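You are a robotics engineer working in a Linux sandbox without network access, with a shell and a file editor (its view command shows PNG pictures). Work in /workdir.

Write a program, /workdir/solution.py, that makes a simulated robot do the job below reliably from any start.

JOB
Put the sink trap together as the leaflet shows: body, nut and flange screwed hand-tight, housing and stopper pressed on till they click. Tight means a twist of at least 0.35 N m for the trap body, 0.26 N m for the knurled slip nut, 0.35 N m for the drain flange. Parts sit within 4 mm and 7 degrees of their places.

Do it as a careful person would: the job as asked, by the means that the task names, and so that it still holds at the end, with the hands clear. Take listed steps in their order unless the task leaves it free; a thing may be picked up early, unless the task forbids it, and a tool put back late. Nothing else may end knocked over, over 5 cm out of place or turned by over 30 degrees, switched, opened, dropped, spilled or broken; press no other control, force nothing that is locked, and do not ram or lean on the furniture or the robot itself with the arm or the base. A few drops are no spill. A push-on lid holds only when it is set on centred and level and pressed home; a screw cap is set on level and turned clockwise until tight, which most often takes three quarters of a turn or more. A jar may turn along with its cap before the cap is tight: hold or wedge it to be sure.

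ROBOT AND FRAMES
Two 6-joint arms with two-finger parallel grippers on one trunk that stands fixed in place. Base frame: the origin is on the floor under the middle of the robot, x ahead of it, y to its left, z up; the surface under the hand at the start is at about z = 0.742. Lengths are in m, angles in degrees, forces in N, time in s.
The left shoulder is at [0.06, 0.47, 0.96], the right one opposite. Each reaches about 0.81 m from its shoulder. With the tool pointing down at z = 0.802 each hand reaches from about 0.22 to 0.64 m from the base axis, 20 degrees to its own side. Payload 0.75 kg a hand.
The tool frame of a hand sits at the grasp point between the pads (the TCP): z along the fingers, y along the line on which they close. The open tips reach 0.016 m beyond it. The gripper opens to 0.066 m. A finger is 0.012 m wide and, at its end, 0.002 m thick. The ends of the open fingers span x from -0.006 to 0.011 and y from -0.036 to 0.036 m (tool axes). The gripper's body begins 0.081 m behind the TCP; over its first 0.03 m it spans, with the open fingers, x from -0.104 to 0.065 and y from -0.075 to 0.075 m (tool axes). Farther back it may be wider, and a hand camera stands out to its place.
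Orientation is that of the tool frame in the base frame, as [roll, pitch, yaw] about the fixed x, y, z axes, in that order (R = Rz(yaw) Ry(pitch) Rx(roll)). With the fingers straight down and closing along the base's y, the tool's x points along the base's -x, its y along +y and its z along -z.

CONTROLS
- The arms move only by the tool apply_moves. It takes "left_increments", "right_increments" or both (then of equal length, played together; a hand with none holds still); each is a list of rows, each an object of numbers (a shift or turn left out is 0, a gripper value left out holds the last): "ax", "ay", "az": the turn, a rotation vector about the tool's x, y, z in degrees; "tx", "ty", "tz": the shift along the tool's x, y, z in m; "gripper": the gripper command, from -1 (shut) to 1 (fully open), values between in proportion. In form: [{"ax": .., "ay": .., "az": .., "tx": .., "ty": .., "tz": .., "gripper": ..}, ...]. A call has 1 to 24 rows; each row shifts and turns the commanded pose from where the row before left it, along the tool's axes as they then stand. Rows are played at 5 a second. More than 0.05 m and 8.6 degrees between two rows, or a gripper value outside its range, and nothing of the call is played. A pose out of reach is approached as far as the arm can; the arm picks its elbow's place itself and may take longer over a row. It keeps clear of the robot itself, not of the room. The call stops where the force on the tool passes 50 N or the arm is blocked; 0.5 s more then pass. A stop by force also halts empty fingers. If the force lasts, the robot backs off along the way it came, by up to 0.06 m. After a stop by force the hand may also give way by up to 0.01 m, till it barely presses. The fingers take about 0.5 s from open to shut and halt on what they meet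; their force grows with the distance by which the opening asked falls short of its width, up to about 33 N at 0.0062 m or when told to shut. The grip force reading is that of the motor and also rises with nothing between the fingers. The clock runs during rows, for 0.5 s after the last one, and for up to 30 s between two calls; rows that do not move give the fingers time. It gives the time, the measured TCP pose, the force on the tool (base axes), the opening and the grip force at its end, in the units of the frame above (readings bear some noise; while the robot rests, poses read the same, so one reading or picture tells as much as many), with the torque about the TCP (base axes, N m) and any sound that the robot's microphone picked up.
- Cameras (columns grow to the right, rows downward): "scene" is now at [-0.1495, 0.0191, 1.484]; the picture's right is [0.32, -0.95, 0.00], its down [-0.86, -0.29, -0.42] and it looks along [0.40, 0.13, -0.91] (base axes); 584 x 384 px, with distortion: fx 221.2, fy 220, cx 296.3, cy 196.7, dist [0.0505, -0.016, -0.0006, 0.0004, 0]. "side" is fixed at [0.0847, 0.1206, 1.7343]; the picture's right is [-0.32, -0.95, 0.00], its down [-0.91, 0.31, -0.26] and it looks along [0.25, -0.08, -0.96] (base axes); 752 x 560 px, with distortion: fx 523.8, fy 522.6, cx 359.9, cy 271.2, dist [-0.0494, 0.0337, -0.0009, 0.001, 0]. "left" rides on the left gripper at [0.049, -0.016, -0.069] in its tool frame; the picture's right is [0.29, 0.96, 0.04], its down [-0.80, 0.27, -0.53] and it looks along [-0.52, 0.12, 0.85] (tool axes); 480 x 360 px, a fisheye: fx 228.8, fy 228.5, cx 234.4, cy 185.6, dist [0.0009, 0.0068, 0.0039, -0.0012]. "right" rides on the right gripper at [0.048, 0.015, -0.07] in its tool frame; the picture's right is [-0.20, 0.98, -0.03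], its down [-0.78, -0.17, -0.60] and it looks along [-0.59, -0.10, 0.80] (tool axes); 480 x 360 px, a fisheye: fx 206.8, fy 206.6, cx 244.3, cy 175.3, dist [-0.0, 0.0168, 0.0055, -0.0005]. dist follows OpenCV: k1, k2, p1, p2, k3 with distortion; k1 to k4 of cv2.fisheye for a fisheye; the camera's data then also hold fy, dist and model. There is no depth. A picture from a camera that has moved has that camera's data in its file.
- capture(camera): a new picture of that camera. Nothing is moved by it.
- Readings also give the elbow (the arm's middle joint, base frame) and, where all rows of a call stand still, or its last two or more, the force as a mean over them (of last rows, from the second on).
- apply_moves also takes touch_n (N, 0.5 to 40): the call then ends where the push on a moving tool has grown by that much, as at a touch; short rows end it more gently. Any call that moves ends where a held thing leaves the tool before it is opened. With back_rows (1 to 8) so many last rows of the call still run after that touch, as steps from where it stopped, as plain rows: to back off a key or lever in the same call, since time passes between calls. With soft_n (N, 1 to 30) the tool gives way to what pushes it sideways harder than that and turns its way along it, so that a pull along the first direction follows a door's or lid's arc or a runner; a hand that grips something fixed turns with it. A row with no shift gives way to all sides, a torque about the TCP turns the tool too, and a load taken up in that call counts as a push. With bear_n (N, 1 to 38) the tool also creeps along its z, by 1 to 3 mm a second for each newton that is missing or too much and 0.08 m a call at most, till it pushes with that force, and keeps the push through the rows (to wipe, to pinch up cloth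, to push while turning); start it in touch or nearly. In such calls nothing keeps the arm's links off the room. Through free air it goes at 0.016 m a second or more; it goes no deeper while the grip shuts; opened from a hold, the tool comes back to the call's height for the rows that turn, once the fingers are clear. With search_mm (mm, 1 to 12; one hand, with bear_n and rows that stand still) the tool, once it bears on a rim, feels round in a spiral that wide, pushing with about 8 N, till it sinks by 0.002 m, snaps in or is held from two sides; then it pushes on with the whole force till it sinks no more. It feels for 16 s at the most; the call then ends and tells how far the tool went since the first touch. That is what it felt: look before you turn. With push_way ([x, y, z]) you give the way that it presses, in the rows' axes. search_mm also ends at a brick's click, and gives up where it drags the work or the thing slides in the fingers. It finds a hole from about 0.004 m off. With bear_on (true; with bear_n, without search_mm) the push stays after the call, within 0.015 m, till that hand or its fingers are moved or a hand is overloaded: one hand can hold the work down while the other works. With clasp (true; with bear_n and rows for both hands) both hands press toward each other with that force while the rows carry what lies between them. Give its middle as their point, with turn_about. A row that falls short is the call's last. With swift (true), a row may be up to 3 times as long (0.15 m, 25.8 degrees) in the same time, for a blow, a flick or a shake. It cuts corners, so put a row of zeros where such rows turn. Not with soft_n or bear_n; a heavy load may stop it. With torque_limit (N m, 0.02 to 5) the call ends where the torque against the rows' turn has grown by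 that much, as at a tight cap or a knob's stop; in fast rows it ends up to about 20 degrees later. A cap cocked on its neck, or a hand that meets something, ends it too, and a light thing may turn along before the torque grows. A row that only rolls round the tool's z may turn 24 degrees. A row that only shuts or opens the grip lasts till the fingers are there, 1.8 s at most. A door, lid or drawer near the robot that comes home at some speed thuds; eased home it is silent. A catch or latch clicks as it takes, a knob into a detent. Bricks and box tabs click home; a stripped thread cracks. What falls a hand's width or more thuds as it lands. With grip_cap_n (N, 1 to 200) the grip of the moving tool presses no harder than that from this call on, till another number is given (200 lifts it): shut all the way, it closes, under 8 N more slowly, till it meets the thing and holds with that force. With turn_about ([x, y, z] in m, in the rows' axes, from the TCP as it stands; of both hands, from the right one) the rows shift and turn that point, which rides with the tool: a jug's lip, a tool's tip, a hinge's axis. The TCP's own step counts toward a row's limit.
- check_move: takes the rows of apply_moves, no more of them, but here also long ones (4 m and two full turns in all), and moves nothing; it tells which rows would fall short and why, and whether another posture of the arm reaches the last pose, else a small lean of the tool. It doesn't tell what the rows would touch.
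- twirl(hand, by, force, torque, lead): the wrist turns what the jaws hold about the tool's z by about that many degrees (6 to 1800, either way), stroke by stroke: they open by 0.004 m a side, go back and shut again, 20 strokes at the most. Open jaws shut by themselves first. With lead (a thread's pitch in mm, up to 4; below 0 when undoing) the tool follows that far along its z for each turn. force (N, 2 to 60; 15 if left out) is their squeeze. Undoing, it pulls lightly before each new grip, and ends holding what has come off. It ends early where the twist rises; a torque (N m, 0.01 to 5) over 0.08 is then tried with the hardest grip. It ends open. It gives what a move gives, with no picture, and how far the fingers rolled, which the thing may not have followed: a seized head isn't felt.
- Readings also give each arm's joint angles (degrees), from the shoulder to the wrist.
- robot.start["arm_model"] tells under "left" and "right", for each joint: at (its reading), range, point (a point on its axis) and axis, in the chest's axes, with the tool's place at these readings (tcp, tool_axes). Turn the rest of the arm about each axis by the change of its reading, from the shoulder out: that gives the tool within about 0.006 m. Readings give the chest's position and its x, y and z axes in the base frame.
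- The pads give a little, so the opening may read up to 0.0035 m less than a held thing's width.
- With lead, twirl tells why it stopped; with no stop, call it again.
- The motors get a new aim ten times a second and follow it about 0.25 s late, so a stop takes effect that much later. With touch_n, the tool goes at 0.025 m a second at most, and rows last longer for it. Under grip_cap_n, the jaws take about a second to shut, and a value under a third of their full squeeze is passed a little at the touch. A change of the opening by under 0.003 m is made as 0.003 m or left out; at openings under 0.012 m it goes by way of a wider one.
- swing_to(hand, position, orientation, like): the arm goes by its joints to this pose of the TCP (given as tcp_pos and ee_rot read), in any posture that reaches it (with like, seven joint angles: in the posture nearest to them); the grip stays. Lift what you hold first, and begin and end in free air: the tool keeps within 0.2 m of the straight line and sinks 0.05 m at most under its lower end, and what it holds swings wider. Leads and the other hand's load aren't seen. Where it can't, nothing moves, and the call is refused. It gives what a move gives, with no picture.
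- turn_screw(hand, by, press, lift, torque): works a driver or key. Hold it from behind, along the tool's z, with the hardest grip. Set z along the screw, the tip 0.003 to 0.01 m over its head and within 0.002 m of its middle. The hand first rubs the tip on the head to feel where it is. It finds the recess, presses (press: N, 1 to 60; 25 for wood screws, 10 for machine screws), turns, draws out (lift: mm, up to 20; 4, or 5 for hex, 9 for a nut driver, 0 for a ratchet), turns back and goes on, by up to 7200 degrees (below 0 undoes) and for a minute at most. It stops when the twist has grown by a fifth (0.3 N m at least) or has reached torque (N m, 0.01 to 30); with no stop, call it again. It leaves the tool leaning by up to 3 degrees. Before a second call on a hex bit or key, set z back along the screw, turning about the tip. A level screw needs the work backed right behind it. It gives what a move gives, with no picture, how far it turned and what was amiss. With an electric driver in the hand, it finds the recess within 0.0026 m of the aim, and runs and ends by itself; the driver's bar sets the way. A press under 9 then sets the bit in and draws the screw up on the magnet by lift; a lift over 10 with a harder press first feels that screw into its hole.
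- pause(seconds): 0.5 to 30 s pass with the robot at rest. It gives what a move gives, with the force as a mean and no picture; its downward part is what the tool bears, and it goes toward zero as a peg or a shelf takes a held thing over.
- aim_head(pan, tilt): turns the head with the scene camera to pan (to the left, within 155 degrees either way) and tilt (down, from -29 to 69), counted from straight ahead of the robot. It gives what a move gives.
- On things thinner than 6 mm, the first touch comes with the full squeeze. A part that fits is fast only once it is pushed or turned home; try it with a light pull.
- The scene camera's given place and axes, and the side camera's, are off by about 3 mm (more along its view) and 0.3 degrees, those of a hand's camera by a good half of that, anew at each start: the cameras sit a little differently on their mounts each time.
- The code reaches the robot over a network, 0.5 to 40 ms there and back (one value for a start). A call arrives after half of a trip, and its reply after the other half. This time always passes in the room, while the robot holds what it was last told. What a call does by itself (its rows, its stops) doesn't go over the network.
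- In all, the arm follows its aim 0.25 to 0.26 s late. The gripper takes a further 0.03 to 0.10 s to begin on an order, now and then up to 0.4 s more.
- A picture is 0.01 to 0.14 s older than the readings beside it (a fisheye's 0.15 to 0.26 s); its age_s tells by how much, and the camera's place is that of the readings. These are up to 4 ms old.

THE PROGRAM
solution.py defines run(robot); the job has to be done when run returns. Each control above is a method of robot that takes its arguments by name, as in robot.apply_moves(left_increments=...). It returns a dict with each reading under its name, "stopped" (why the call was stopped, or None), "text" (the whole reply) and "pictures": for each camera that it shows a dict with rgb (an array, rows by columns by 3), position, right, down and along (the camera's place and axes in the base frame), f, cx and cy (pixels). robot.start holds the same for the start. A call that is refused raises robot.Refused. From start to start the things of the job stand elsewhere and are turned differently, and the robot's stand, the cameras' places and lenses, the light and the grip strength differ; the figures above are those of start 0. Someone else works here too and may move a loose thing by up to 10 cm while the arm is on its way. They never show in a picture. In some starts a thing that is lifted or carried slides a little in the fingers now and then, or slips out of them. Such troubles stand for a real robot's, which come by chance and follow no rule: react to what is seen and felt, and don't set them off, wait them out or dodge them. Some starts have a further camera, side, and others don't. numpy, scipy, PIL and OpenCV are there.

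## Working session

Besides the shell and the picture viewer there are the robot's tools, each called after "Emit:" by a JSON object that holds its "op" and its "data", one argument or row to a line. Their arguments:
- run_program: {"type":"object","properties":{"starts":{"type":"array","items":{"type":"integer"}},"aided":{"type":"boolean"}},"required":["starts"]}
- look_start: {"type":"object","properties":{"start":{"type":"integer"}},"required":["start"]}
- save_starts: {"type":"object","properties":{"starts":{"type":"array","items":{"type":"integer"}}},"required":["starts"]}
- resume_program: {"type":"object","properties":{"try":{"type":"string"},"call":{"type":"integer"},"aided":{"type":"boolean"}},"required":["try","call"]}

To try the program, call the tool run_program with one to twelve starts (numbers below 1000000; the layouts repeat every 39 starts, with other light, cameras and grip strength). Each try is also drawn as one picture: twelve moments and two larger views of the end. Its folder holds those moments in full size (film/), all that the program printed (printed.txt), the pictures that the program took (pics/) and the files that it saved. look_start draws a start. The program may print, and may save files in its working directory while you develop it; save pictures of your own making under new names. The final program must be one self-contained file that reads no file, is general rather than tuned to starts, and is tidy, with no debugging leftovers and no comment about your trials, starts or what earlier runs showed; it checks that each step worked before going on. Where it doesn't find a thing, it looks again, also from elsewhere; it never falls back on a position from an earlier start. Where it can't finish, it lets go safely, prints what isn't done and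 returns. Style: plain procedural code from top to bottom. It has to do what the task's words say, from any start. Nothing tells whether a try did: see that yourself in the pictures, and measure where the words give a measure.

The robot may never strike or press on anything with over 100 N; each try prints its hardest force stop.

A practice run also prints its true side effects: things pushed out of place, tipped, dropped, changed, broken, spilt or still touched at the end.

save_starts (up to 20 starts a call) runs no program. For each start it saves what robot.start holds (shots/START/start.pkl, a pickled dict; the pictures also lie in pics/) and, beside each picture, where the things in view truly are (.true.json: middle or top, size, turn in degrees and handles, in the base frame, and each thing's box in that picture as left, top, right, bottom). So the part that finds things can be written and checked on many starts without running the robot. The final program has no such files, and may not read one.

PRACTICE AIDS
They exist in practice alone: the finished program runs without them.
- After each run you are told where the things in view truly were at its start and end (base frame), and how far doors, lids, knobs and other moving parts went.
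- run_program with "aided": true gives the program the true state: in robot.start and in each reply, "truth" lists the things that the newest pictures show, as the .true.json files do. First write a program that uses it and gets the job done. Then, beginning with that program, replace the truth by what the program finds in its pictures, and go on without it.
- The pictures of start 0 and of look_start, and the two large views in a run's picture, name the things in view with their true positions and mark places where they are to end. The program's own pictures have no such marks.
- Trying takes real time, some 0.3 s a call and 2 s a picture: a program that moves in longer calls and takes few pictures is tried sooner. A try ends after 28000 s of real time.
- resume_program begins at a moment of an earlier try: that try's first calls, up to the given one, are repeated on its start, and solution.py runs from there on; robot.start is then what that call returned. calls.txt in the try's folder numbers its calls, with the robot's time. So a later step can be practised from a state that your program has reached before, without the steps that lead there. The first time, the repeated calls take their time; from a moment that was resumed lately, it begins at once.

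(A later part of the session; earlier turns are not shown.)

```bash
cd /workdir && wc -l src/*.py && cat src/60_moves.py
```

```text
   13 src/00_head.py
   73 src/10_math.py
  208 src/20_arm.py
   50 src/30_cam.py
  155 src/35_calib.py
  230 src/40_parts.py
   42 src/50_survey.py
  267 src/55_find.py
  179 src/60_moves.py
  158 src/70_look.py
  204 src/75_grasp.py
  436 src/80_build.py
   56 src/90_run.py
 2071 total


# ---------------------------------------------------------------- moving clear of things

TIP = np.array([4 * MM, 0, 16 * MM])
HAND_BOXES = np.array([[(-36, -76, -112), (31, 76, -75)], [(-112, -22, -136), (-36, 22, -96)],
                       [(36, -29, -92), (64, 29, -64)], [(-42, -42, -230), (42, 42, -112)]]) * MM


def hand_points(gap):
    """Points that fill the fingers, and points that fill the rest of the hand, in the tool's frame."""
    fingers = [hull[:4] * k + hull[4:] * (1 - k) for hull in finger_hulls(gap, 2.5 * MM) for k in np.linspace(0, 1, 5)]
    fingers += [(level[:2] + level[2:]) / 2 for level in fingers]
    boxes = [np.stack(np.meshgrid(*[np.linspace(a, b, int((b - a) / 0.022) + 2) for a, b in box.T]), -1)
             for box in HAND_BOXES]
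    return np.vstack(fingers), np.vstack([box.reshape(-1, 3) for box in boxes])


def bulk(job, part):
    """Radius, bottom and top of cylinders that hold a part, whichever way the body's outlet points."""
    outlet = [(48 * MM, 13 * MM, 43 * MM)] * (part.name == "body")
    return np.array([*part.shape[:, 1:4], *outlet]) * job.scale


def load_points(job, arm):
    """Points round the held part, in the tool's frame."""
    if not arm.holds:
        return np.zeros((0, 3))
    points = [radius * circle(12) + z * UP for radius, *ends in bulk(job, arm.holds) for z in ends]
    return apply(arm.holds.frame, np.vstack(points))


def distance_to(job, part, points):
    local = apply(inverse(place_of(part)), points)
    radius, low, high = bulk(job, part).T[:, :, None]
    gaps = np.stack([length(local[:, :2]) - radius, np.maximum(low - local[:, 2], local[:, 2] - high)], -1)
    return (length(np.maximum(gaps, 0)) + np.minimum(gaps.max(2), 0)).min()


def over_base(arm, tool):
    """How much higher the wrist is than the robot allows it to be near its own base."""
    x, _, z = apply(tool, -arm.hand * UP)
    return z - np.interp(x, (0.205, 0.235), (0.868, 0.76))


def clearance(job, arm, tool, gap, skip=(), load=None):
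    """Room between a hand at this pose and everything round it. The fingers may reach down to the board,
    unless the hand is on its way, when the points of its load are given."""
    fingers, body = hand_points(gap)
    points = apply(tool, np.vstack([fingers, body] + ([] if load is None else [load])))
    lowest = points[len(fingers) * (load is None):, 2].min()
    x, _, z = apply(tool, body[body[:, 2] > -0.14]).T
    room = [lowest - job.board - 8 * MM, job.scenery.query(points)[0].min() - 15 * MM,
            over_base(arm, tool) + 12 * MM, np.maximum(x - 0.166, z - 0.836).min()]
    return min(room + [distance_to(job, part, points) for part in job.parts.values()
                       if part.hand is None and part.name not in skip])


def nearest_posture(arm, tool, near):
    """Joint angles for a pose, raised over the base and drawn in toward the shoulder as far as needed."""
    tool = shifted(tool, max(-over_base(arm, tool), 0) * UP)
    inward = unit((arm.shoulder - tool[:3, 3]) * [1, 1, 0])
    for draw in np.arange(0, 0.2, 0.004):
        q = solve(arm, shifted(tool, inward * draw), near)
        if q is not None:
            return q
    raise RuntimeError("a pose is out of the %s arm's reach" % arm.name)


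def eased(arm, first, last, step):
    """Joint angles from first to last, gently at both ends."""
    one, two = chain(arm, first)[0], chain(arm, last)[0]
    count = int(max(length(two[:3, 3] - one[:3, 3]) / step, abs(last - first).max() / (6 * DEG))) + 1
    return [first + (last - first) * (1 - np.cos(np.pi * k / count)) / 2 for k in range(1, count + 1)]


def travel(job, arm, goal):
    """Go to a tool pose: up, across at the lowest height that clears everything, and down.
    Rows can't take the wrist through its straight posture, so there the arm swings by its joints."""
    first = true_angles(arm)
    last = nearest_posture(arm, goal, None)
    ends = [chain(arm, q)[0] for q in (first, last)]
    load = load_points(job, arm)
    for height in job.board + np.arange(0.04, 0.38, 0.03):
        rise, over = [nearest_posture(arm, shifted(tool, UP * max(height - tool[2, 3], 0)), q)
                      for tool, q in zip(ends, (first, last))]
        if all(clearance(job, arm, chain(arm, q)[0], arm.gap, load=load) > 10 * MM
               for q in [rise] + eased(arm, rise, over, 20 * MM)):
            break
    path = eased(arm, first, rise, 20 * MM) + eased(arm, rise, over, 20 * MM) + eased(arm, over, last, 20 * MM)
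    if any(q[4] * first[4] < 0 for q in path):
        path = [q for q in path if abs(q[4]) > 15 * DEG] + [last]
    rows = []
    for before, q in zip([first] + path, path):
        if before[4] * q[4] < 0:
            follow(job, arm, rows or [before], free=False)
            swing(job, arm, q)
            rows = []
        rows.append(q)
    follow(job, arm, rows)
    if length((tool_pose(arm) - ends[1])[:3, 3]) > 25 * MM:
        raise RuntimeError("the %s arm didn't get where it was sent" % arm.name)


def pressing(arm, q, force):
    """Further motor aim with which the fingertips press straight down."""
    return -jacobian(arm, q, apply(chain(arm, q)[0], TIP * UP))[2] * force / STIFFNESS


def work_point(arm):
    """The underside of the part in the hand, or else the fingertips, in the tool's frame."""
    return arm.holds.frame[:3, 3] if arm.holds else TIP


def miss_of(arm, goal):
    return apply(tool_pose(arm), work_point(arm)) - apply(goal, work_point(arm))


def feed(job, arm, goal, most=4.0, way=-UP):
    """Go on straight to a pose in short steps, shortest at both ends, where touches are expected.
    Stops once the hand presses with the given force; returns the distance that is left."""
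    miss = miss_of(arm, goal)
    first, left, lag, free, push = -miss @ way, -miss @ way, 0.0, -arm.force @ way, 0.0
    while left > 0.8 * MM and (lag < 2 * MM or push < most) and push < most + 5 and lag < 20 * MM:
        step = np.clip(0.4 * min(left, first - left) * (lag < 1.5 * MM and push < 2), 2 * MM, 6 * MM)
        step = min(step, max(left, 1.2 * MM))
        creep(job, arm, apply(tool_pose(arm), work_point(arm)), step * way, -0.6 * (miss + left * way))
        miss = miss_of(arm, goal)
        gone, left, push = left + miss @ way, -miss @ way, -arm.force @ way - free
        lag = max(lag + step - gone, 0) * (0.5 if gone > 0.5 * step else 1)
        free += 0.4 * push * (lag < 1 * MM)
        trace(job, arm, "down", step, miss, lag / MM)
    return left


def straight(job, arm, goal, free=False):
    """Go straight to a pose with the same orientation, gently at first."""
    shift = tool_pose(arm)[:3, 3] - goal[:3, 3]
    shares = 1 - np.linspace(0, 1, int(length(shift) / (7 * MM)) + 3)[1:] ** 1.5
    follow(job, arm, [nearest_posture(arm, shifted(goal, shift * share), true_angles(arm)) for share in shares], free)


def rise(job, arm, height):
    straight(job, arm, shifted(tool_pose(arm), height * UP))


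def run_up(arm, goal):
    """Where a descent to a pose begins: above it and a little aside, so that shoulder and elbow are already
    turning their way when the hand gets there."""
    _, axes, points = chain(arm, nearest_posture(arm, goal, None))
    swings = np.cross(axes[1:3], points[3] - points[1:3])
    return 18 * MM * UP + 0.7 * DEG * np.sign(UP @ np.linalg.pinv(swings)) @ swings


def line_up(job, arm, goal, slack=1 * MM):
    """Come down to a pose in free air; go up and come again if the hand ends beside it."""
    offset, start = np.zeros(3), run_up(arm, goal)
    for _ in range(3):
        if length(miss_of(arm, goal) - start) > 5 * MM:
            straight(job, arm, shifted(goal, start + offset))
        straight(job, arm, shifted(goal, 0.45 * start + offset), free=True)
        feed(job, arm, goal)
        if length(miss_of(arm, goal)[:2]) < slack:
            return
        offset = offset - miss_of(arm, goal) * [1, 1, 0]


def leaning(yaw, lean):
    """Orientation of a hand whose fingers point down and, by the lean, toward the heading yaw."""
    return about(2, yaw) @ about(1, -lean) @ FINGERS_DOWN


def park(job, arm):
    if abs(true_angles(arm) - PARKED).max() > 5 * DEG:
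        travel(job, arm, chain(arm, PARKED)[0])


def other_arm(job, arm):
    return job.arms[arm is job.arms[0]]
```

```bash
cd /workdir && cat src/00_head.py src/40_parts.py
```

```text
"""Put the sink trap together with two soft arms and the cameras on their hands."""
from types import SimpleNamespace as Record

import cv2
import numpy as np
from scipy import sparse
from scipy.sparse.csgraph import connected_components
from scipy.spatial import ConvexHull, KDTree
from scipy.spatial.transform import Rotation

MM = 0.001
DEG = np.pi / 180
UP = np.array([0.0, 0.0, 1.0])


# ---------------------------------------------------------------- parts

# Each part is a stack of tubes, in mm at the nominal size:
# inner radius, outer radius, bottom, top, and the bevels of the top's inner and outer edge.
SHAPES = {
    "cup": [(18.8, 27, 1, 40, 0, 0), (18.8, 22.5, 40, 52, 0.7, 0.8)],
    "strainer": [(14, 17.2, 0, 17.5, 0, 0), (0, 2.5, 17.5, 41.5, 0, 0), (0, 6.4, 41.5, 55.3, 0, 0)],
    "gasket": [(23.2, 27, 0, 3, 0, 0)],
    "body": [(16.5, 27, 0, 44, 0, 3.7), (16.5, 20, 44, 56, 0.7, 0.8)],
    "pipe": [(13, 16, 0, 75, 0.6, 0.6)],
    "washer": [(16.7, 19.5, 0, 6, 0, 0)],
    "nut": [(16.4, 24.8, 0, 18, 0, 1.1)],
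    "housing": [(16.4, 20, 0, 16, 0, 0), (16.4, 26.7, 16, 33, 0, 0), (16.4, 19.7, 33, 39, 0.7, 0.7)],
    "seal": [(20.5, 27, 0, 7, 0, 0)],
    "flange": [(12.5, 16, 0, 13.5, 0, 0), (12.5, 29, 13.5, 21, 1, 1)],
    "stopper": [(0, 11.8, 0, 15, 0, 0), (0, 23.7, 15, 23.2, 0, 1)],
}
RINGS = ("gasket", "washer", "seal")
EDGE_STEPS = np.arange(-12, 12.1, 0.5)
# Shares of a part's outline that the pictures must bear out for it to count as found, and as beyond doubt.
FOUND = 0.24
SURE = 0.35


def make_part(name, frame):
    """frame: the middle of the part's underside, in the base frame or, while a hand holds it, in the tool's."""
    return Record(name=name, shape=np.array(SHAPES[name]) * MM, frame=frame, hand=None, heading=0.0, turned=0.0)


def copy_at(part, frame):
    return Record(name=part.name, shape=part.shape, frame=frame, hand=None)


def carrier_of(part, shot=None):
    return np.eye(4) if part.hand is None else tool_pose(part.hand, shot and shot.reads[part.hand.name])


def place_of(part, shot=None):
    return carrier_of(part, shot) @ part.frame


def top_of(job, part):
    return apply(place_of(part), part.shape[-1, 3] * job.scale * UP)


def middle_of(job, part):
    return apply(place_of(part), part.shape[-1, 3] * job.scale / 2 * UP)


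def heights(job, part):
    """How low and how high a part reaches, however it lies."""
    frame = place_of(part)
    along, across = part.shape[:, 2:4] * frame[2, 2], part.shape[:, 1:2] * length(frame[:2, 2])
    return frame[2, 3] + job.scale * np.array([(along - across).min(), (along + across).max()])


def behind(tubes, points, eye):
    """Which of the points the tubes hide from the eye; all in the tubes' frame."""
    solids = np.vstack([tubes[:, :4] - tubes[:, 5:] * [0, 0, 0, 1],
                        tubes[:, :4] + tubes[:, [4, 5, 5, 5]] * [1, -1, 0, 0]])
    inner, outer, low, high = (solids + np.array([1, -1, 1, -1]) * 0.15 * MM).T[:, :, None]
    way = eye - points + 1e-9
    ends = np.sort(np.clip([(low - points[:, 2]) / way[:, 2], (high - points[:, 2]) / way[:, 2]], 0, 1), 0)
    closest = np.clip(-(points * way)[:, :2].sum(1) / (way ** 2)[:, :2].sum(1), *ends)
    radius = length(points[:, :2] + np.array([*ends, closest])[..., None] * way[:, :2])
    return np.any((ends[1] > ends[0]) & (radius[2] < outer) & (radius.max(0) > inner), 0)


def seen_shape(part):
    """A part's tubes as they show; a ring's rounded edges make it look thinner than it is."""
    return part.shape + np.array([0, 0, 0.5, -0.4, 0, 0]) * MM * (part.name in RINGS)


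def rims(part):
    """Radius and height of the circular edges that show on a part, at the nominal size."""
    if part.name in RINGS:
        return np.array([(r, z) for r in part.shape[0, :2] for z in seen_shape(part)[0, 2:4]])
    found = set()
    for inner, _, _, high, bevel, _ in part.shape[part.shape[:, 0] > 0][-1:]:
        found |= {(inner + bevel, high), (inner, high - bevel)}
    for _, outer, low, high, _, bevel in part.shape:
        found |= {(outer, low), (outer, high - bevel), (outer - bevel, high)}
    return np.array(sorted(found))


def outline(job, part, eye, spacing):
    """Points on the rims and flanks that the eye sees, and the way the outline runs there."""
    tubes, points, ways = seen_shape(part) * job.scale, [], []
    for radius, z in rims(part) * job.scale:
        angle = np.linspace(0, 2 * np.pi, int(2 * np.pi * radius / spacing), endpoint=False)
        points.append(np.c_[radius * np.cos(angle), radius * np.sin(angle), z + 0 * angle])
        ways.append(np.c_[-np.sin(angle), np.cos(angle), 0 * angle])
    for _, outer, low, high, _, bevel in tubes[tubes[:, 1] < 0.7 * length(eye[:2])]:
        z = np.arange(low + spacing / 2, high - bevel, spacing)[:, None]
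        for side in (-1, 1):
            points.append(outer * heading(np.arctan2(eye[1], eye[0]) + side * np.arccos(outer / length(eye[:2])))
                          + z * UP)
            ways.append(UP + 0 * z)
    points, ways = np.vstack(points), np.vstack(ways)
    seen = ~behind(tubes, points, eye)
    return points[seen], ways[seen]


def contrast(shot):
    """The picture, smoothed a little, on a scale on which its grain is about the same everywhere."""
    if shot.smooth is None:
        shot.smooth = cv2.GaussianBlur(np.sqrt(shot.rgb.astype(np.float32) + 20), (0, 0), 0.7)
    return shot.smooth


def edge_map(shot, blur):
    """Which way the picture's edges run, as the cosine and sine of twice the angle; strong ones count no more."""
    if blur not in shot.maps:
        x, y = (cv2.Scharr(contrast(shot), cv2.CV_32F, k, 1 - k, scale=1 / 32) for k in (1, 0))
        power = (x * x + y * y).sum(2)
        level = 0.5 * power + cv2.GaussianBlur(power, (0, 0), 1.5) + 0.1
        field = np.dstack([(y * y - x * x).sum(2), -2 * (x * y).sum(2)]) * (clear_view(shot) / level)[..., None]
        shot.maps[blur] = cv2.GaussianBlur(field, (0, 0), blur)
    return shot.maps[blur]


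def in_sight(job, shot, part, others, spacing):
    """The part's outline in the base frame, without what the fingers and other parts hide."""
    frame, eye = place_of(part, shot), camera_pose(shot)[:3, 3]
    points, ways = outline(job, part, apply(inverse(frame), eye), spacing)
    points = apply(frame, points)
    seen = sample(clear_view(shot), project(shot, points)) > 0
    for other in others:
        into = inverse(place_of(other, shot))
        apart = angle_between(-apply(into, eye), into[:3, :3] @ (frame[:3, 3] - eye))
        if other is not part and apart * length(apply(into, eye)) < 0.11:
            seen &= ~behind(other.shape * job.scale, apply(into, points), apply(into, eye))
    return points[seen], ways[seen] @ frame[:3, :3].T


def edges_near(job, shot, part, others=(), spacing=2 * MM):
    """Follow a part's outline through a picture. Gives its points, how the picture's outline shifts
    crosswise when they move, and where and how strong the edges are that lie beside each."""
    points, ways = in_sight(job, shot, part, others, spacing)
    nudged = project(shot, points[:, None] + 0.1 * MM * np.eye(4, 3, -1))
    pixels, slope = nudged[:, 0], (nudged[:, 1:] - nudged[:, :1]) / (0.1 * MM)
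    along = np.einsum("ni,nij->nj", ways, slope)
    across = unit(along)[:, ::-1] * [1, -1]
    grid = pixels[:, None] + across[:, None] * EDGE_STEPS[:, None]
    profile = sum(sample(contrast(shot), grid + k * spacing * along[:, None]) for k in (-0.33, 0, 0.33)) / 3
    step = length(profile[:, 2:] - profile[:, :-2])
    before, at, after = step[:, :-2], step[:, 1:-1], step[:, 2:]
    peak = (at > before) & (at >= after) & (sample(clear_view(shot), grid[:, 2:-2]) > 0)
    return Record(points=points, pixels=pixels, slope=np.einsum("nij,nj->ni", slope, across),
                  offset=EDGE_STEPS[2:-2] + peak * 0.25 * (after - before) / (abs(2 * at - before - after) + 1e-9),
                  strength=peak * at ** 2 / (at ** 2 + 0.6 ** 2), span=np.minimum(length(along) * spacing, 4))


def likeness(edges, blur):
    """For each outline point: how well edges within blur pixels bear it out, and their mean offset."""
    weight = edges.strength * np.exp(-0.5 * (edges.offset / blur) ** 2)
    total = weight.sum(1)
    return np.minimum(total, 1), (weight * edges.offset).sum(1) / (total + 1e-9)


def along_edges(shot, points, ways, shifts=0.0, blur=0.7):
    """How well a picture's edges run the given ways at the points, after each of the shifts."""
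    along = unit(project(shot, points + 0.1 * MM * ways) - project(shot, points))
    found = sample(edge_map(shot, blur), project(shot, points + shifts))
    return found[..., 0] * (along[..., 0] ** 2 - along[..., 1] ** 2) + found[..., 1] * 2 * along.prod(-1)


def try_shifts(job, shots, parts, others, shifts, blur=0.7, spacing=4 * MM):
    """How well the parts' outlines would lie on the pictures' edges after each of the shifts."""
    total, count = np.zeros(len(shifts)), 1
    for shot in shots:
        for part in parts:
            points, ways = in_sight(job, shot, part, others, spacing)
            carried = (place_of(part, shot) @ inverse(place_of(part, shots[0])))[:3, :3]
            total += along_edges(shot, points, ways, (shifts @ carried.T)[:, None], blur).sum(1)
            count += len(points)
    return total / count


def lattice(reach, step):
    """Shifts in even steps, up to a reach along x, y and z."""
    axes = [np.arange(-int(r / step), int(r / step) + 1) * step for r in reach]
    return np.stack(np.meshgrid(*axes, indexing="ij"), -1).reshape(-1, 3)


def move_parts(parts, move, shot=None):
    for part in parts:
        part.frame = inverse(carrier_of(part, shot)) @ move @ place_of(part, shot)


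def rough_fit(job, shots, parts, others, wide, high):
    shifts = lattice((wide, wide, high), 1.2 * MM)
    move_parts(parts, pose(np.eye(3), shifts[try_shifts(job, shots, parts, others, shifts).argmax()]), shots[0])


def fit_parts(job, shots, parts, others=(), doubt=3 * MM, tilt=2 * DEG, size=1e-5, lift=9 * MM):
    """Shift and tilt parts that hang together until their outlines lie on the pictures' edges.
    Returns the share of the outline that is borne out."""
    start = place_of(parts[0], shots[0])
    spread = np.r_[3 * doubt, 3 * doubt, lift, tilt, tilt, size, np.full(3 * len(shots), 0.3 * MM)]
    total, score = np.zeros(len(spread)), 0.0
    for reach in np.geomspace(doubt, 0.15 * MM, 14):
        normal, pull, borne, whole = np.diag(spread ** -2), -total / spread ** 2, 0, 1e-9
        frame = place_of(parts[0], shots[0])
        centre = apply(frame, parts[0].shape[-1, 3] * job.scale * UP)
        for k, shot in enumerate(shots):
            carried = place_of(parts[0], shot) @ inverse(frame)
            for part in parts:
                edges = edges_near(job, shot, part, [*parts, *others])
                slope = edges.slope @ carried[:3, :3]
                lever = apply(inverse(carried), edges.points) - centre
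                rows = np.zeros((len(slope), len(spread)))
                rows[:, :6] = np.c_[slope, np.cross(lever, slope) @ start[:3, :2], (lever * slope).sum(1)]
                rows[:, 6 + 3 * k:9 + 3 * k] = slope * (part.hand is not shot.arm)
                edges.offset = edges.offset - (rows[:, 6:] @ total[6:])[:, None]
                blur = np.clip(reach * length(slope), 0.6, 5)
                weight, offset = likeness(edges, blur[:, None])
                borne, whole = borne + weight @ edges.span, whole + edges.span.sum()
                weight = 0.05 * weight * edges.span / blur ** 2
                normal += (rows.T * weight) @ rows
                pull += rows.T @ (weight * offset)
        change = np.linalg.solve(normal, pull) * 1.3
        total += change
        job.scale *= 1 + change[5]
        move_parts(parts, shifted(swung(np.eye(4), turn(start[:3, :2] @ change[3:5]), centre),
                                  change[:3] + change[5] * (frame[:3, 3] - centre)), shots[0])
        score = borne / whole
    return score
```

```bash
cd /workdir && cat src/75_grasp.py src/90_run.py
```

```text
# ---------------------------------------------------------------- taking parts

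# Height of the fingertips above the underside of a part that is carried, in mm at the nominal size.
GRIP_AT = dict(cup=22, strainer=43, gasket=0, body=45.5, pipe=55, washer=1.5, nut=3, housing=19, seal=2,
               flange=13, stopper=16)


def grip_width(job, part, level=None):
    """How wide a part is between fingers whose tips are at a level."""
    if part.name in RINGS:
        return (part.shape[0, 1] - part.shape[0, 0]) * job.scale
    return 2 * job.scale * part.shape[part.shape[:, 3] > (level or GRIP_AT[part.name]) * MM, 1].max()


def grip_opening(job, part, level=None):
    return min(grip_width(job, part, level) + 14 * MM, OPEN)


def grip_pose(job, arm, part, frame, yaw, lean):
    """Tool pose that takes a part, lying at this frame, round its middle or, if a ring, by its wall.
    The lean counts from the part's axis."""
    rotation = turn_onto(UP, frame[:3, 2]) @ leaning(yaw, lean)
    level = GRIP_AT[part.name] * MM * job.scale + 4 * MM * abs(np.sin(lean))
    if part.name in RINGS:
        wall = np.sign(arm.mount[1, 3]) * part.shape[0, :2].mean() * job.scale
        return pose(rotation, apply(frame, level * UP) - rotation @ (TIP + [0, wall, 0]))
    point = apply(frame, min(level, (part.shape[-1, 3] - 7.2 * MM) * job.scale) * UP)
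    deeper = min(np.interp(abs(lean) / DEG, (40, 80), (0, 7)) * MM, grip_width(job, part) / 4)
    return pose(rotation, point - rotation @ (TIP + [(8 * MM - deeper) * np.sin(lean) - 1 * MM, 0, -deeper]))


def strain_of(arm, tool):
    """How awkward a pose is for the arm: near the end of its reach, or with the forearm twisted."""
    q = solve(arm, tool)
    if q is None or q[4] < 10 * DEG:
        return np.inf
    return (0.027 / spare_reach(arm, q)) ** 2.5 + q[3] ** 2 + 0.03 * q[5] ** 2 + (0.3 / q[4]) ** 2


def easiest(job, arm, part, frame, yaws, lean, skip):
    """The cost and the heading of the grip that the arm takes most easily and with most room.
    Neither finger may reach below the part, and both are best at the same height."""
    best, gap, options = (np.inf, 0), grip_opening(job, part), []
    for yaw in yaws:
        tool = grip_pose(job, arm, part, frame, yaw, lean)
        if apply(tool, TIP)[2] - abs(tool[2, 1]) * gap / 2 > heights(job, copy_at(part, frame))[0] - 1 * MM:
            strain = max(strain_of(arm, tool), strain_of(arm, shifted(tool, 30 * MM * UP)))
            options.append((strain + 60 * tool[2, 1] ** 2, yaw, tool))
    for strain, yaw, tool in sorted(options):
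        if strain >= best[0]:
            break
        room = min(clearance(job, arm, shifted(tool, z * UP), gap, skip) for z in (0, 30 * MM))
        if room > -5 * MM:
            best = min(best, (strain + (19 * MM / (room + 7 * MM)) ** 4, yaw))
    return best


def best_grasp(job, part, start, target, leans=(0, 10, 20, 30, 40, 50)):
    """Choose the arm, the hand's lean and its headings for taking a part at one frame and setting it at another.
    A ring is set down with the hand heading outward, so that the arm's first joint alone can draw it aside."""
    options, yaws = [], np.arange(24) * 15 * DEG
    for arm in job.arms:
        last_yaws = outward(arm, target[:3, 3]) + (yaws[:1] if part.name in RINGS else yaws)
        for lean in np.array(leans) * DEG:
            first, yaw = easiest(job, arm, part, start, outward(arm, start[:3, 3]) + yaws, lean, [part.name])
            last, then = easiest(job, arm, part, target, last_yaws, lean, [part.name] + job.built)
            options.append(Record(cost=first + 1.5 * last + 2 * lean ** 2, arm=arm, lean=lean, yaw=yaw, then=then,
                                  target=target))
    return min(options, key=lambda option: option.cost)


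def grips(job, arm, part, level=None):
    width = grip_width(job, part, level)
    return max(width - 4.5 * MM, 0.4 * MM) < arm.gap < width + 2.5 * MM


def shut_on(job, arm, part, level=None):
    set_fingers(job, arm, 0)
    trace(job, arm, "shut", grip_width(job, part, level))
    if not grips(job, arm, part, level):
        raise RuntimeError("the fingers didn't shut on the %s" % part.name)


def see_closely(job, arm, part):
    """Find a loose part from just above or, failing that, from two sides."""
    frame, above = part.frame, tool_pose(arm)
    if refit(job, [snap(job, arm)], [part], wide=8 * MM, high=5 * MM) < FOUND:
        part.frame = frame
        if refit(job, two_views(job, arm, [part]), [part], wide=8 * MM, high=5 * MM) < FOUND:
            raise RuntimeError("the %s doesn't show where it was" % part.name)
        travel(job, arm, above)


def take(job, part, grasp):
    """Look at a part from just above, pick it up and see how it sits in the fingers."""
    if np.isinf(grasp.cost):
        raise RuntimeError("no hand can take the %s to its place" % part.name)
    arm = grasp.arm
    trace(job, arm, "===== take " + part.name + " " + arm.name, grasp.lean / DEG, grasp.yaw / DEG, grasp.then / DEG, grasp.cost)
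    park(job, other_arm(job, arm))
    goal = grip_pose(job, arm, part, part.frame, grasp.yaw, grasp.lean)
    above = (heights(job, part)[1] - apply(goal, TIP)[2] + 2 * MM + 6 * MM * abs(goal[2, 0])) * UP
    set_fingers(job, arm, max(grip_opening(job, part), 40 * MM))
    travel(job, arm, shifted(goal, above + run_up(arm, goal)))
    see_closely(job, arm, part)
    goal = grip_pose(job, arm, part, part.frame, grasp.yaw, grasp.lean)
    set_fingers(job, arm, grip_opening(job, part))
    line_up(job, arm, shifted(goal, above), 2 * MM)
    left = feed(job, arm, goal)
    if left > (7 if part.name == "body" else 4) * MM:
        raise RuntimeError("the fingers didn't get round the %s" % part.name)
    if left > 1 * MM and part.name == "body":
        rise(job, arm, 2.5 * MM)  # off its shoulder
    shut_on(job, arm, part)
    arm.came_from = Record(target=part.frame, then=grasp.yaw)
    part.frame, part.hand, arm.holds = inverse(tool_pose(arm)) @ part.frame, arm, part
    rise(job, arm, 25 * MM)
    check_load(job, arm, [snap(job, arm)])


def let_go(job, arm):
    part = arm.holds
    part.frame, part.hand, arm.holds = place_of(part), None, None
    set_fingers(job, arm, 13 * MM if part.name in RINGS else grip_opening(job, part))


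def carry_pose(arm, target, yaw):
    """Tool pose that brings the held part to a target frame, with the hand toward a heading."""
    frame, rotation = arm.holds.frame, leaning(yaw, 0)
    rotation = turn_onto(UP, target[:3, 2]) @ turn_onto(rotation @ frame[:3, 2], UP) @ rotation
    return pose(rotation, target[:3, 3] - rotation @ frame[:3, 3])


def set_down(job, arm, plan):
    """Lower the held part to the plan's target until it is felt to rest, and let it go."""
    part, goal = arm.holds, carry_pose(arm, plan.target, plan.then)
    travel(job, arm, shifted(goal, 8 * MM * UP + run_up(arm, goal)))
    see_load(job, arm, [snap(job, arm)])
    goal = carry_pose(arm, plan.target, plan.then)
    line_up(job, arm, shifted(goal, 6 * MM * UP), 5 * MM)
    feed(job, arm, shifted(goal, -10 * MM * UP), 2)
    let_go(job, arm)
    part.frame = pose(plan.target[:3, :3], [*part.frame[:2, 3], plan.target[2, 3]])
    rise(job, arm, heights(job, part)[1] - apply(tool_pose(arm), TIP)[2] + 20 * MM)


def board_places(job, part):
    """Free places on the board, and a cost for those with little room or near the outermost parts."""
    places = job.board_outline.mean(0) + lattice((0.2, 0.3, 0), 5 * MM)
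    inside = np.array([cv2.pointPolygonTest(np.float32(job.board_outline[:, :2]), p[:2], True) for p in places])
    taken = job.rails + [middle_of(job, other) for other in job.parts.values() if other is not part]
    room = np.min([length((places - spot)[:, :2]) for spot in taken], 0)
    good = (inside > 0) & (room > 62 * MM)
    return places[good], (6 * MM / (inside[good] + 2 * MM)) ** 2 + (30 * MM / (room[good] - 58 * MM)) ** 2


def move_cup(job):
    """Stand the cup where one hand can work on the trap from straight above and the other reaches it too."""
    cup = job.parts["cup"]
    places, cost = board_places(job, cup)
    reach = np.array([length((places - arm.shoulder)[:, :2]) for arm in job.arms])
    for span, limit, ease in zip(np.sort(reach, 0), (0.555, 0.75), (0.025, 0.08)):
        cost += (ease / np.maximum(limit - span, 1e-4)) ** 2
    best = np.argmin(cost + np.maximum(0.36 - places[:, 0], 0) / 0.02)
    job.worker = job.arms[reach[:, best].argmin()]
    grasp = best_grasp(job, cup, cup.frame, pose(np.eye(3), places[best]))
    take(job, cup, grasp)
    set_down(job, grasp.arm, grasp)
    job.built = ["cup"]


def plan_turn_over(job, part):
    """A move that stands a fallen part up or, where no hand can, lays it so that one can next time."""
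    places, cost = board_places(job, part)
    cost += (length(places - middle_of(job, part)) / 0.2) ** 2 + ((places[:, 0] - 0.36) / 0.06) ** 2
    if job.built:
        cost += (0.15 / length((places - on_axis(job, 0))[:, :2])) ** 4
    upright, *others = [shifted(frame, places[cost.argmin()]) for frame in resting_frames(job, part)]
    direct = best_grasp(job, part, part.frame, upright, range(0, 90, 10))
    if direct.cost < 15:
        return direct
    frames = [frame for frame in others if frame[2, 2] > -0.3][::2]
    later = [best_grasp(job, part, frame, upright, (30, 50, 70)).cost for frame in frames]
    best, least = direct, direct.cost
    for rank, k in enumerate(np.argsort(later)):
        if rank >= 5 and least < 30:
            break
        first = best_grasp(job, part, part.frame, frames[k], (-140, -130, -120, -90, -60, 60, 90, 120, 130, 140))
        if first.cost + later[k] < least:
            best, least = first, first.cost + later[k]
    return best


def stand_up(job, part):
    for _ in range(4):
        if part.name in RINGS or angle_between(part.frame[:3, 2], UP) < 25 * DEG:
            return
        grasp = plan_turn_over(job, part)
        take(job, part, grasp)
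        set_down(job, grasp.arm, grasp)
        look_again(job, part)
    raise RuntimeError("the %s can't be stood up" % part.name)


# ---------------------------------------------------------------- the job

RETRIES = 5


def stand_back(job):
    """From wherever a step has ended: let go of the trap, put back what a hand carries, and take both hands clear."""
    for arm in sorted(job.arms, key=lambda arm: -tool_pose(arm)[2, 2]):
        if arm.holds and grips(job, arm, arm.holds):
            rise(job, arm, 20 * MM)
            set_down(job, arm, arm.came_from)
        elif arm.holds:
            let_go(job, arm)
        withdraw(job, arm)
        set_fingers(job, arm, arm.gap + 12 * MM)
        rise(job, arm, 20 * MM)
        park(job, arm)
        swing(job, arm, PARKED)


def attempt(job, name, *steps):
    """Take steps until one goes wrong; tells whether all of them worked. Whatever the trouble is, the program
    has to go on, if only to let go."""
    try:
        for step, *things in steps:
            step(job, *things)
    except Exception as trouble:
        print("%s: %s" % (name, trouble))
        trace_trouble(job, trouble)
        return False
    return True


def build_all(job, names):
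    """Add the parts in the leaflet's order, looking again after any trouble; returns the names that are left."""
    for k, name in enumerate(names):
        part = job.parts[name]
        if not (attempt(job, name, [add_part, part]) or any(
                attempt(job, name, [stand_back], [look_again, part], [add_part, part]) for _ in range(RETRIES))):
            return names[k:]
        trace_done(job, part)
    return []


def run(robot):
    job = Record(robot=robot, arms=[make_arm(robot.start, name) for name in ("left", "right")], heard="", built=[])
    take_readings(job, robot.start)
    if not any(attempt(job, "looking round", [find_everything, higher * MM]) for higher in (0, 15, 30)):
        print("Not done: the parts weren't all found, so nothing is put together.")
        return
    left = build_all(job, list(STEPS))
    if not attempt(job, "standing back", [stand_back]):
        attempt(job, "letting go", *[[set_fingers, arm, OPEN] for arm in job.arms], [stand_back])
    print("Not done: %s." % ", ".join(left) if left else "The trap is put together.")
```

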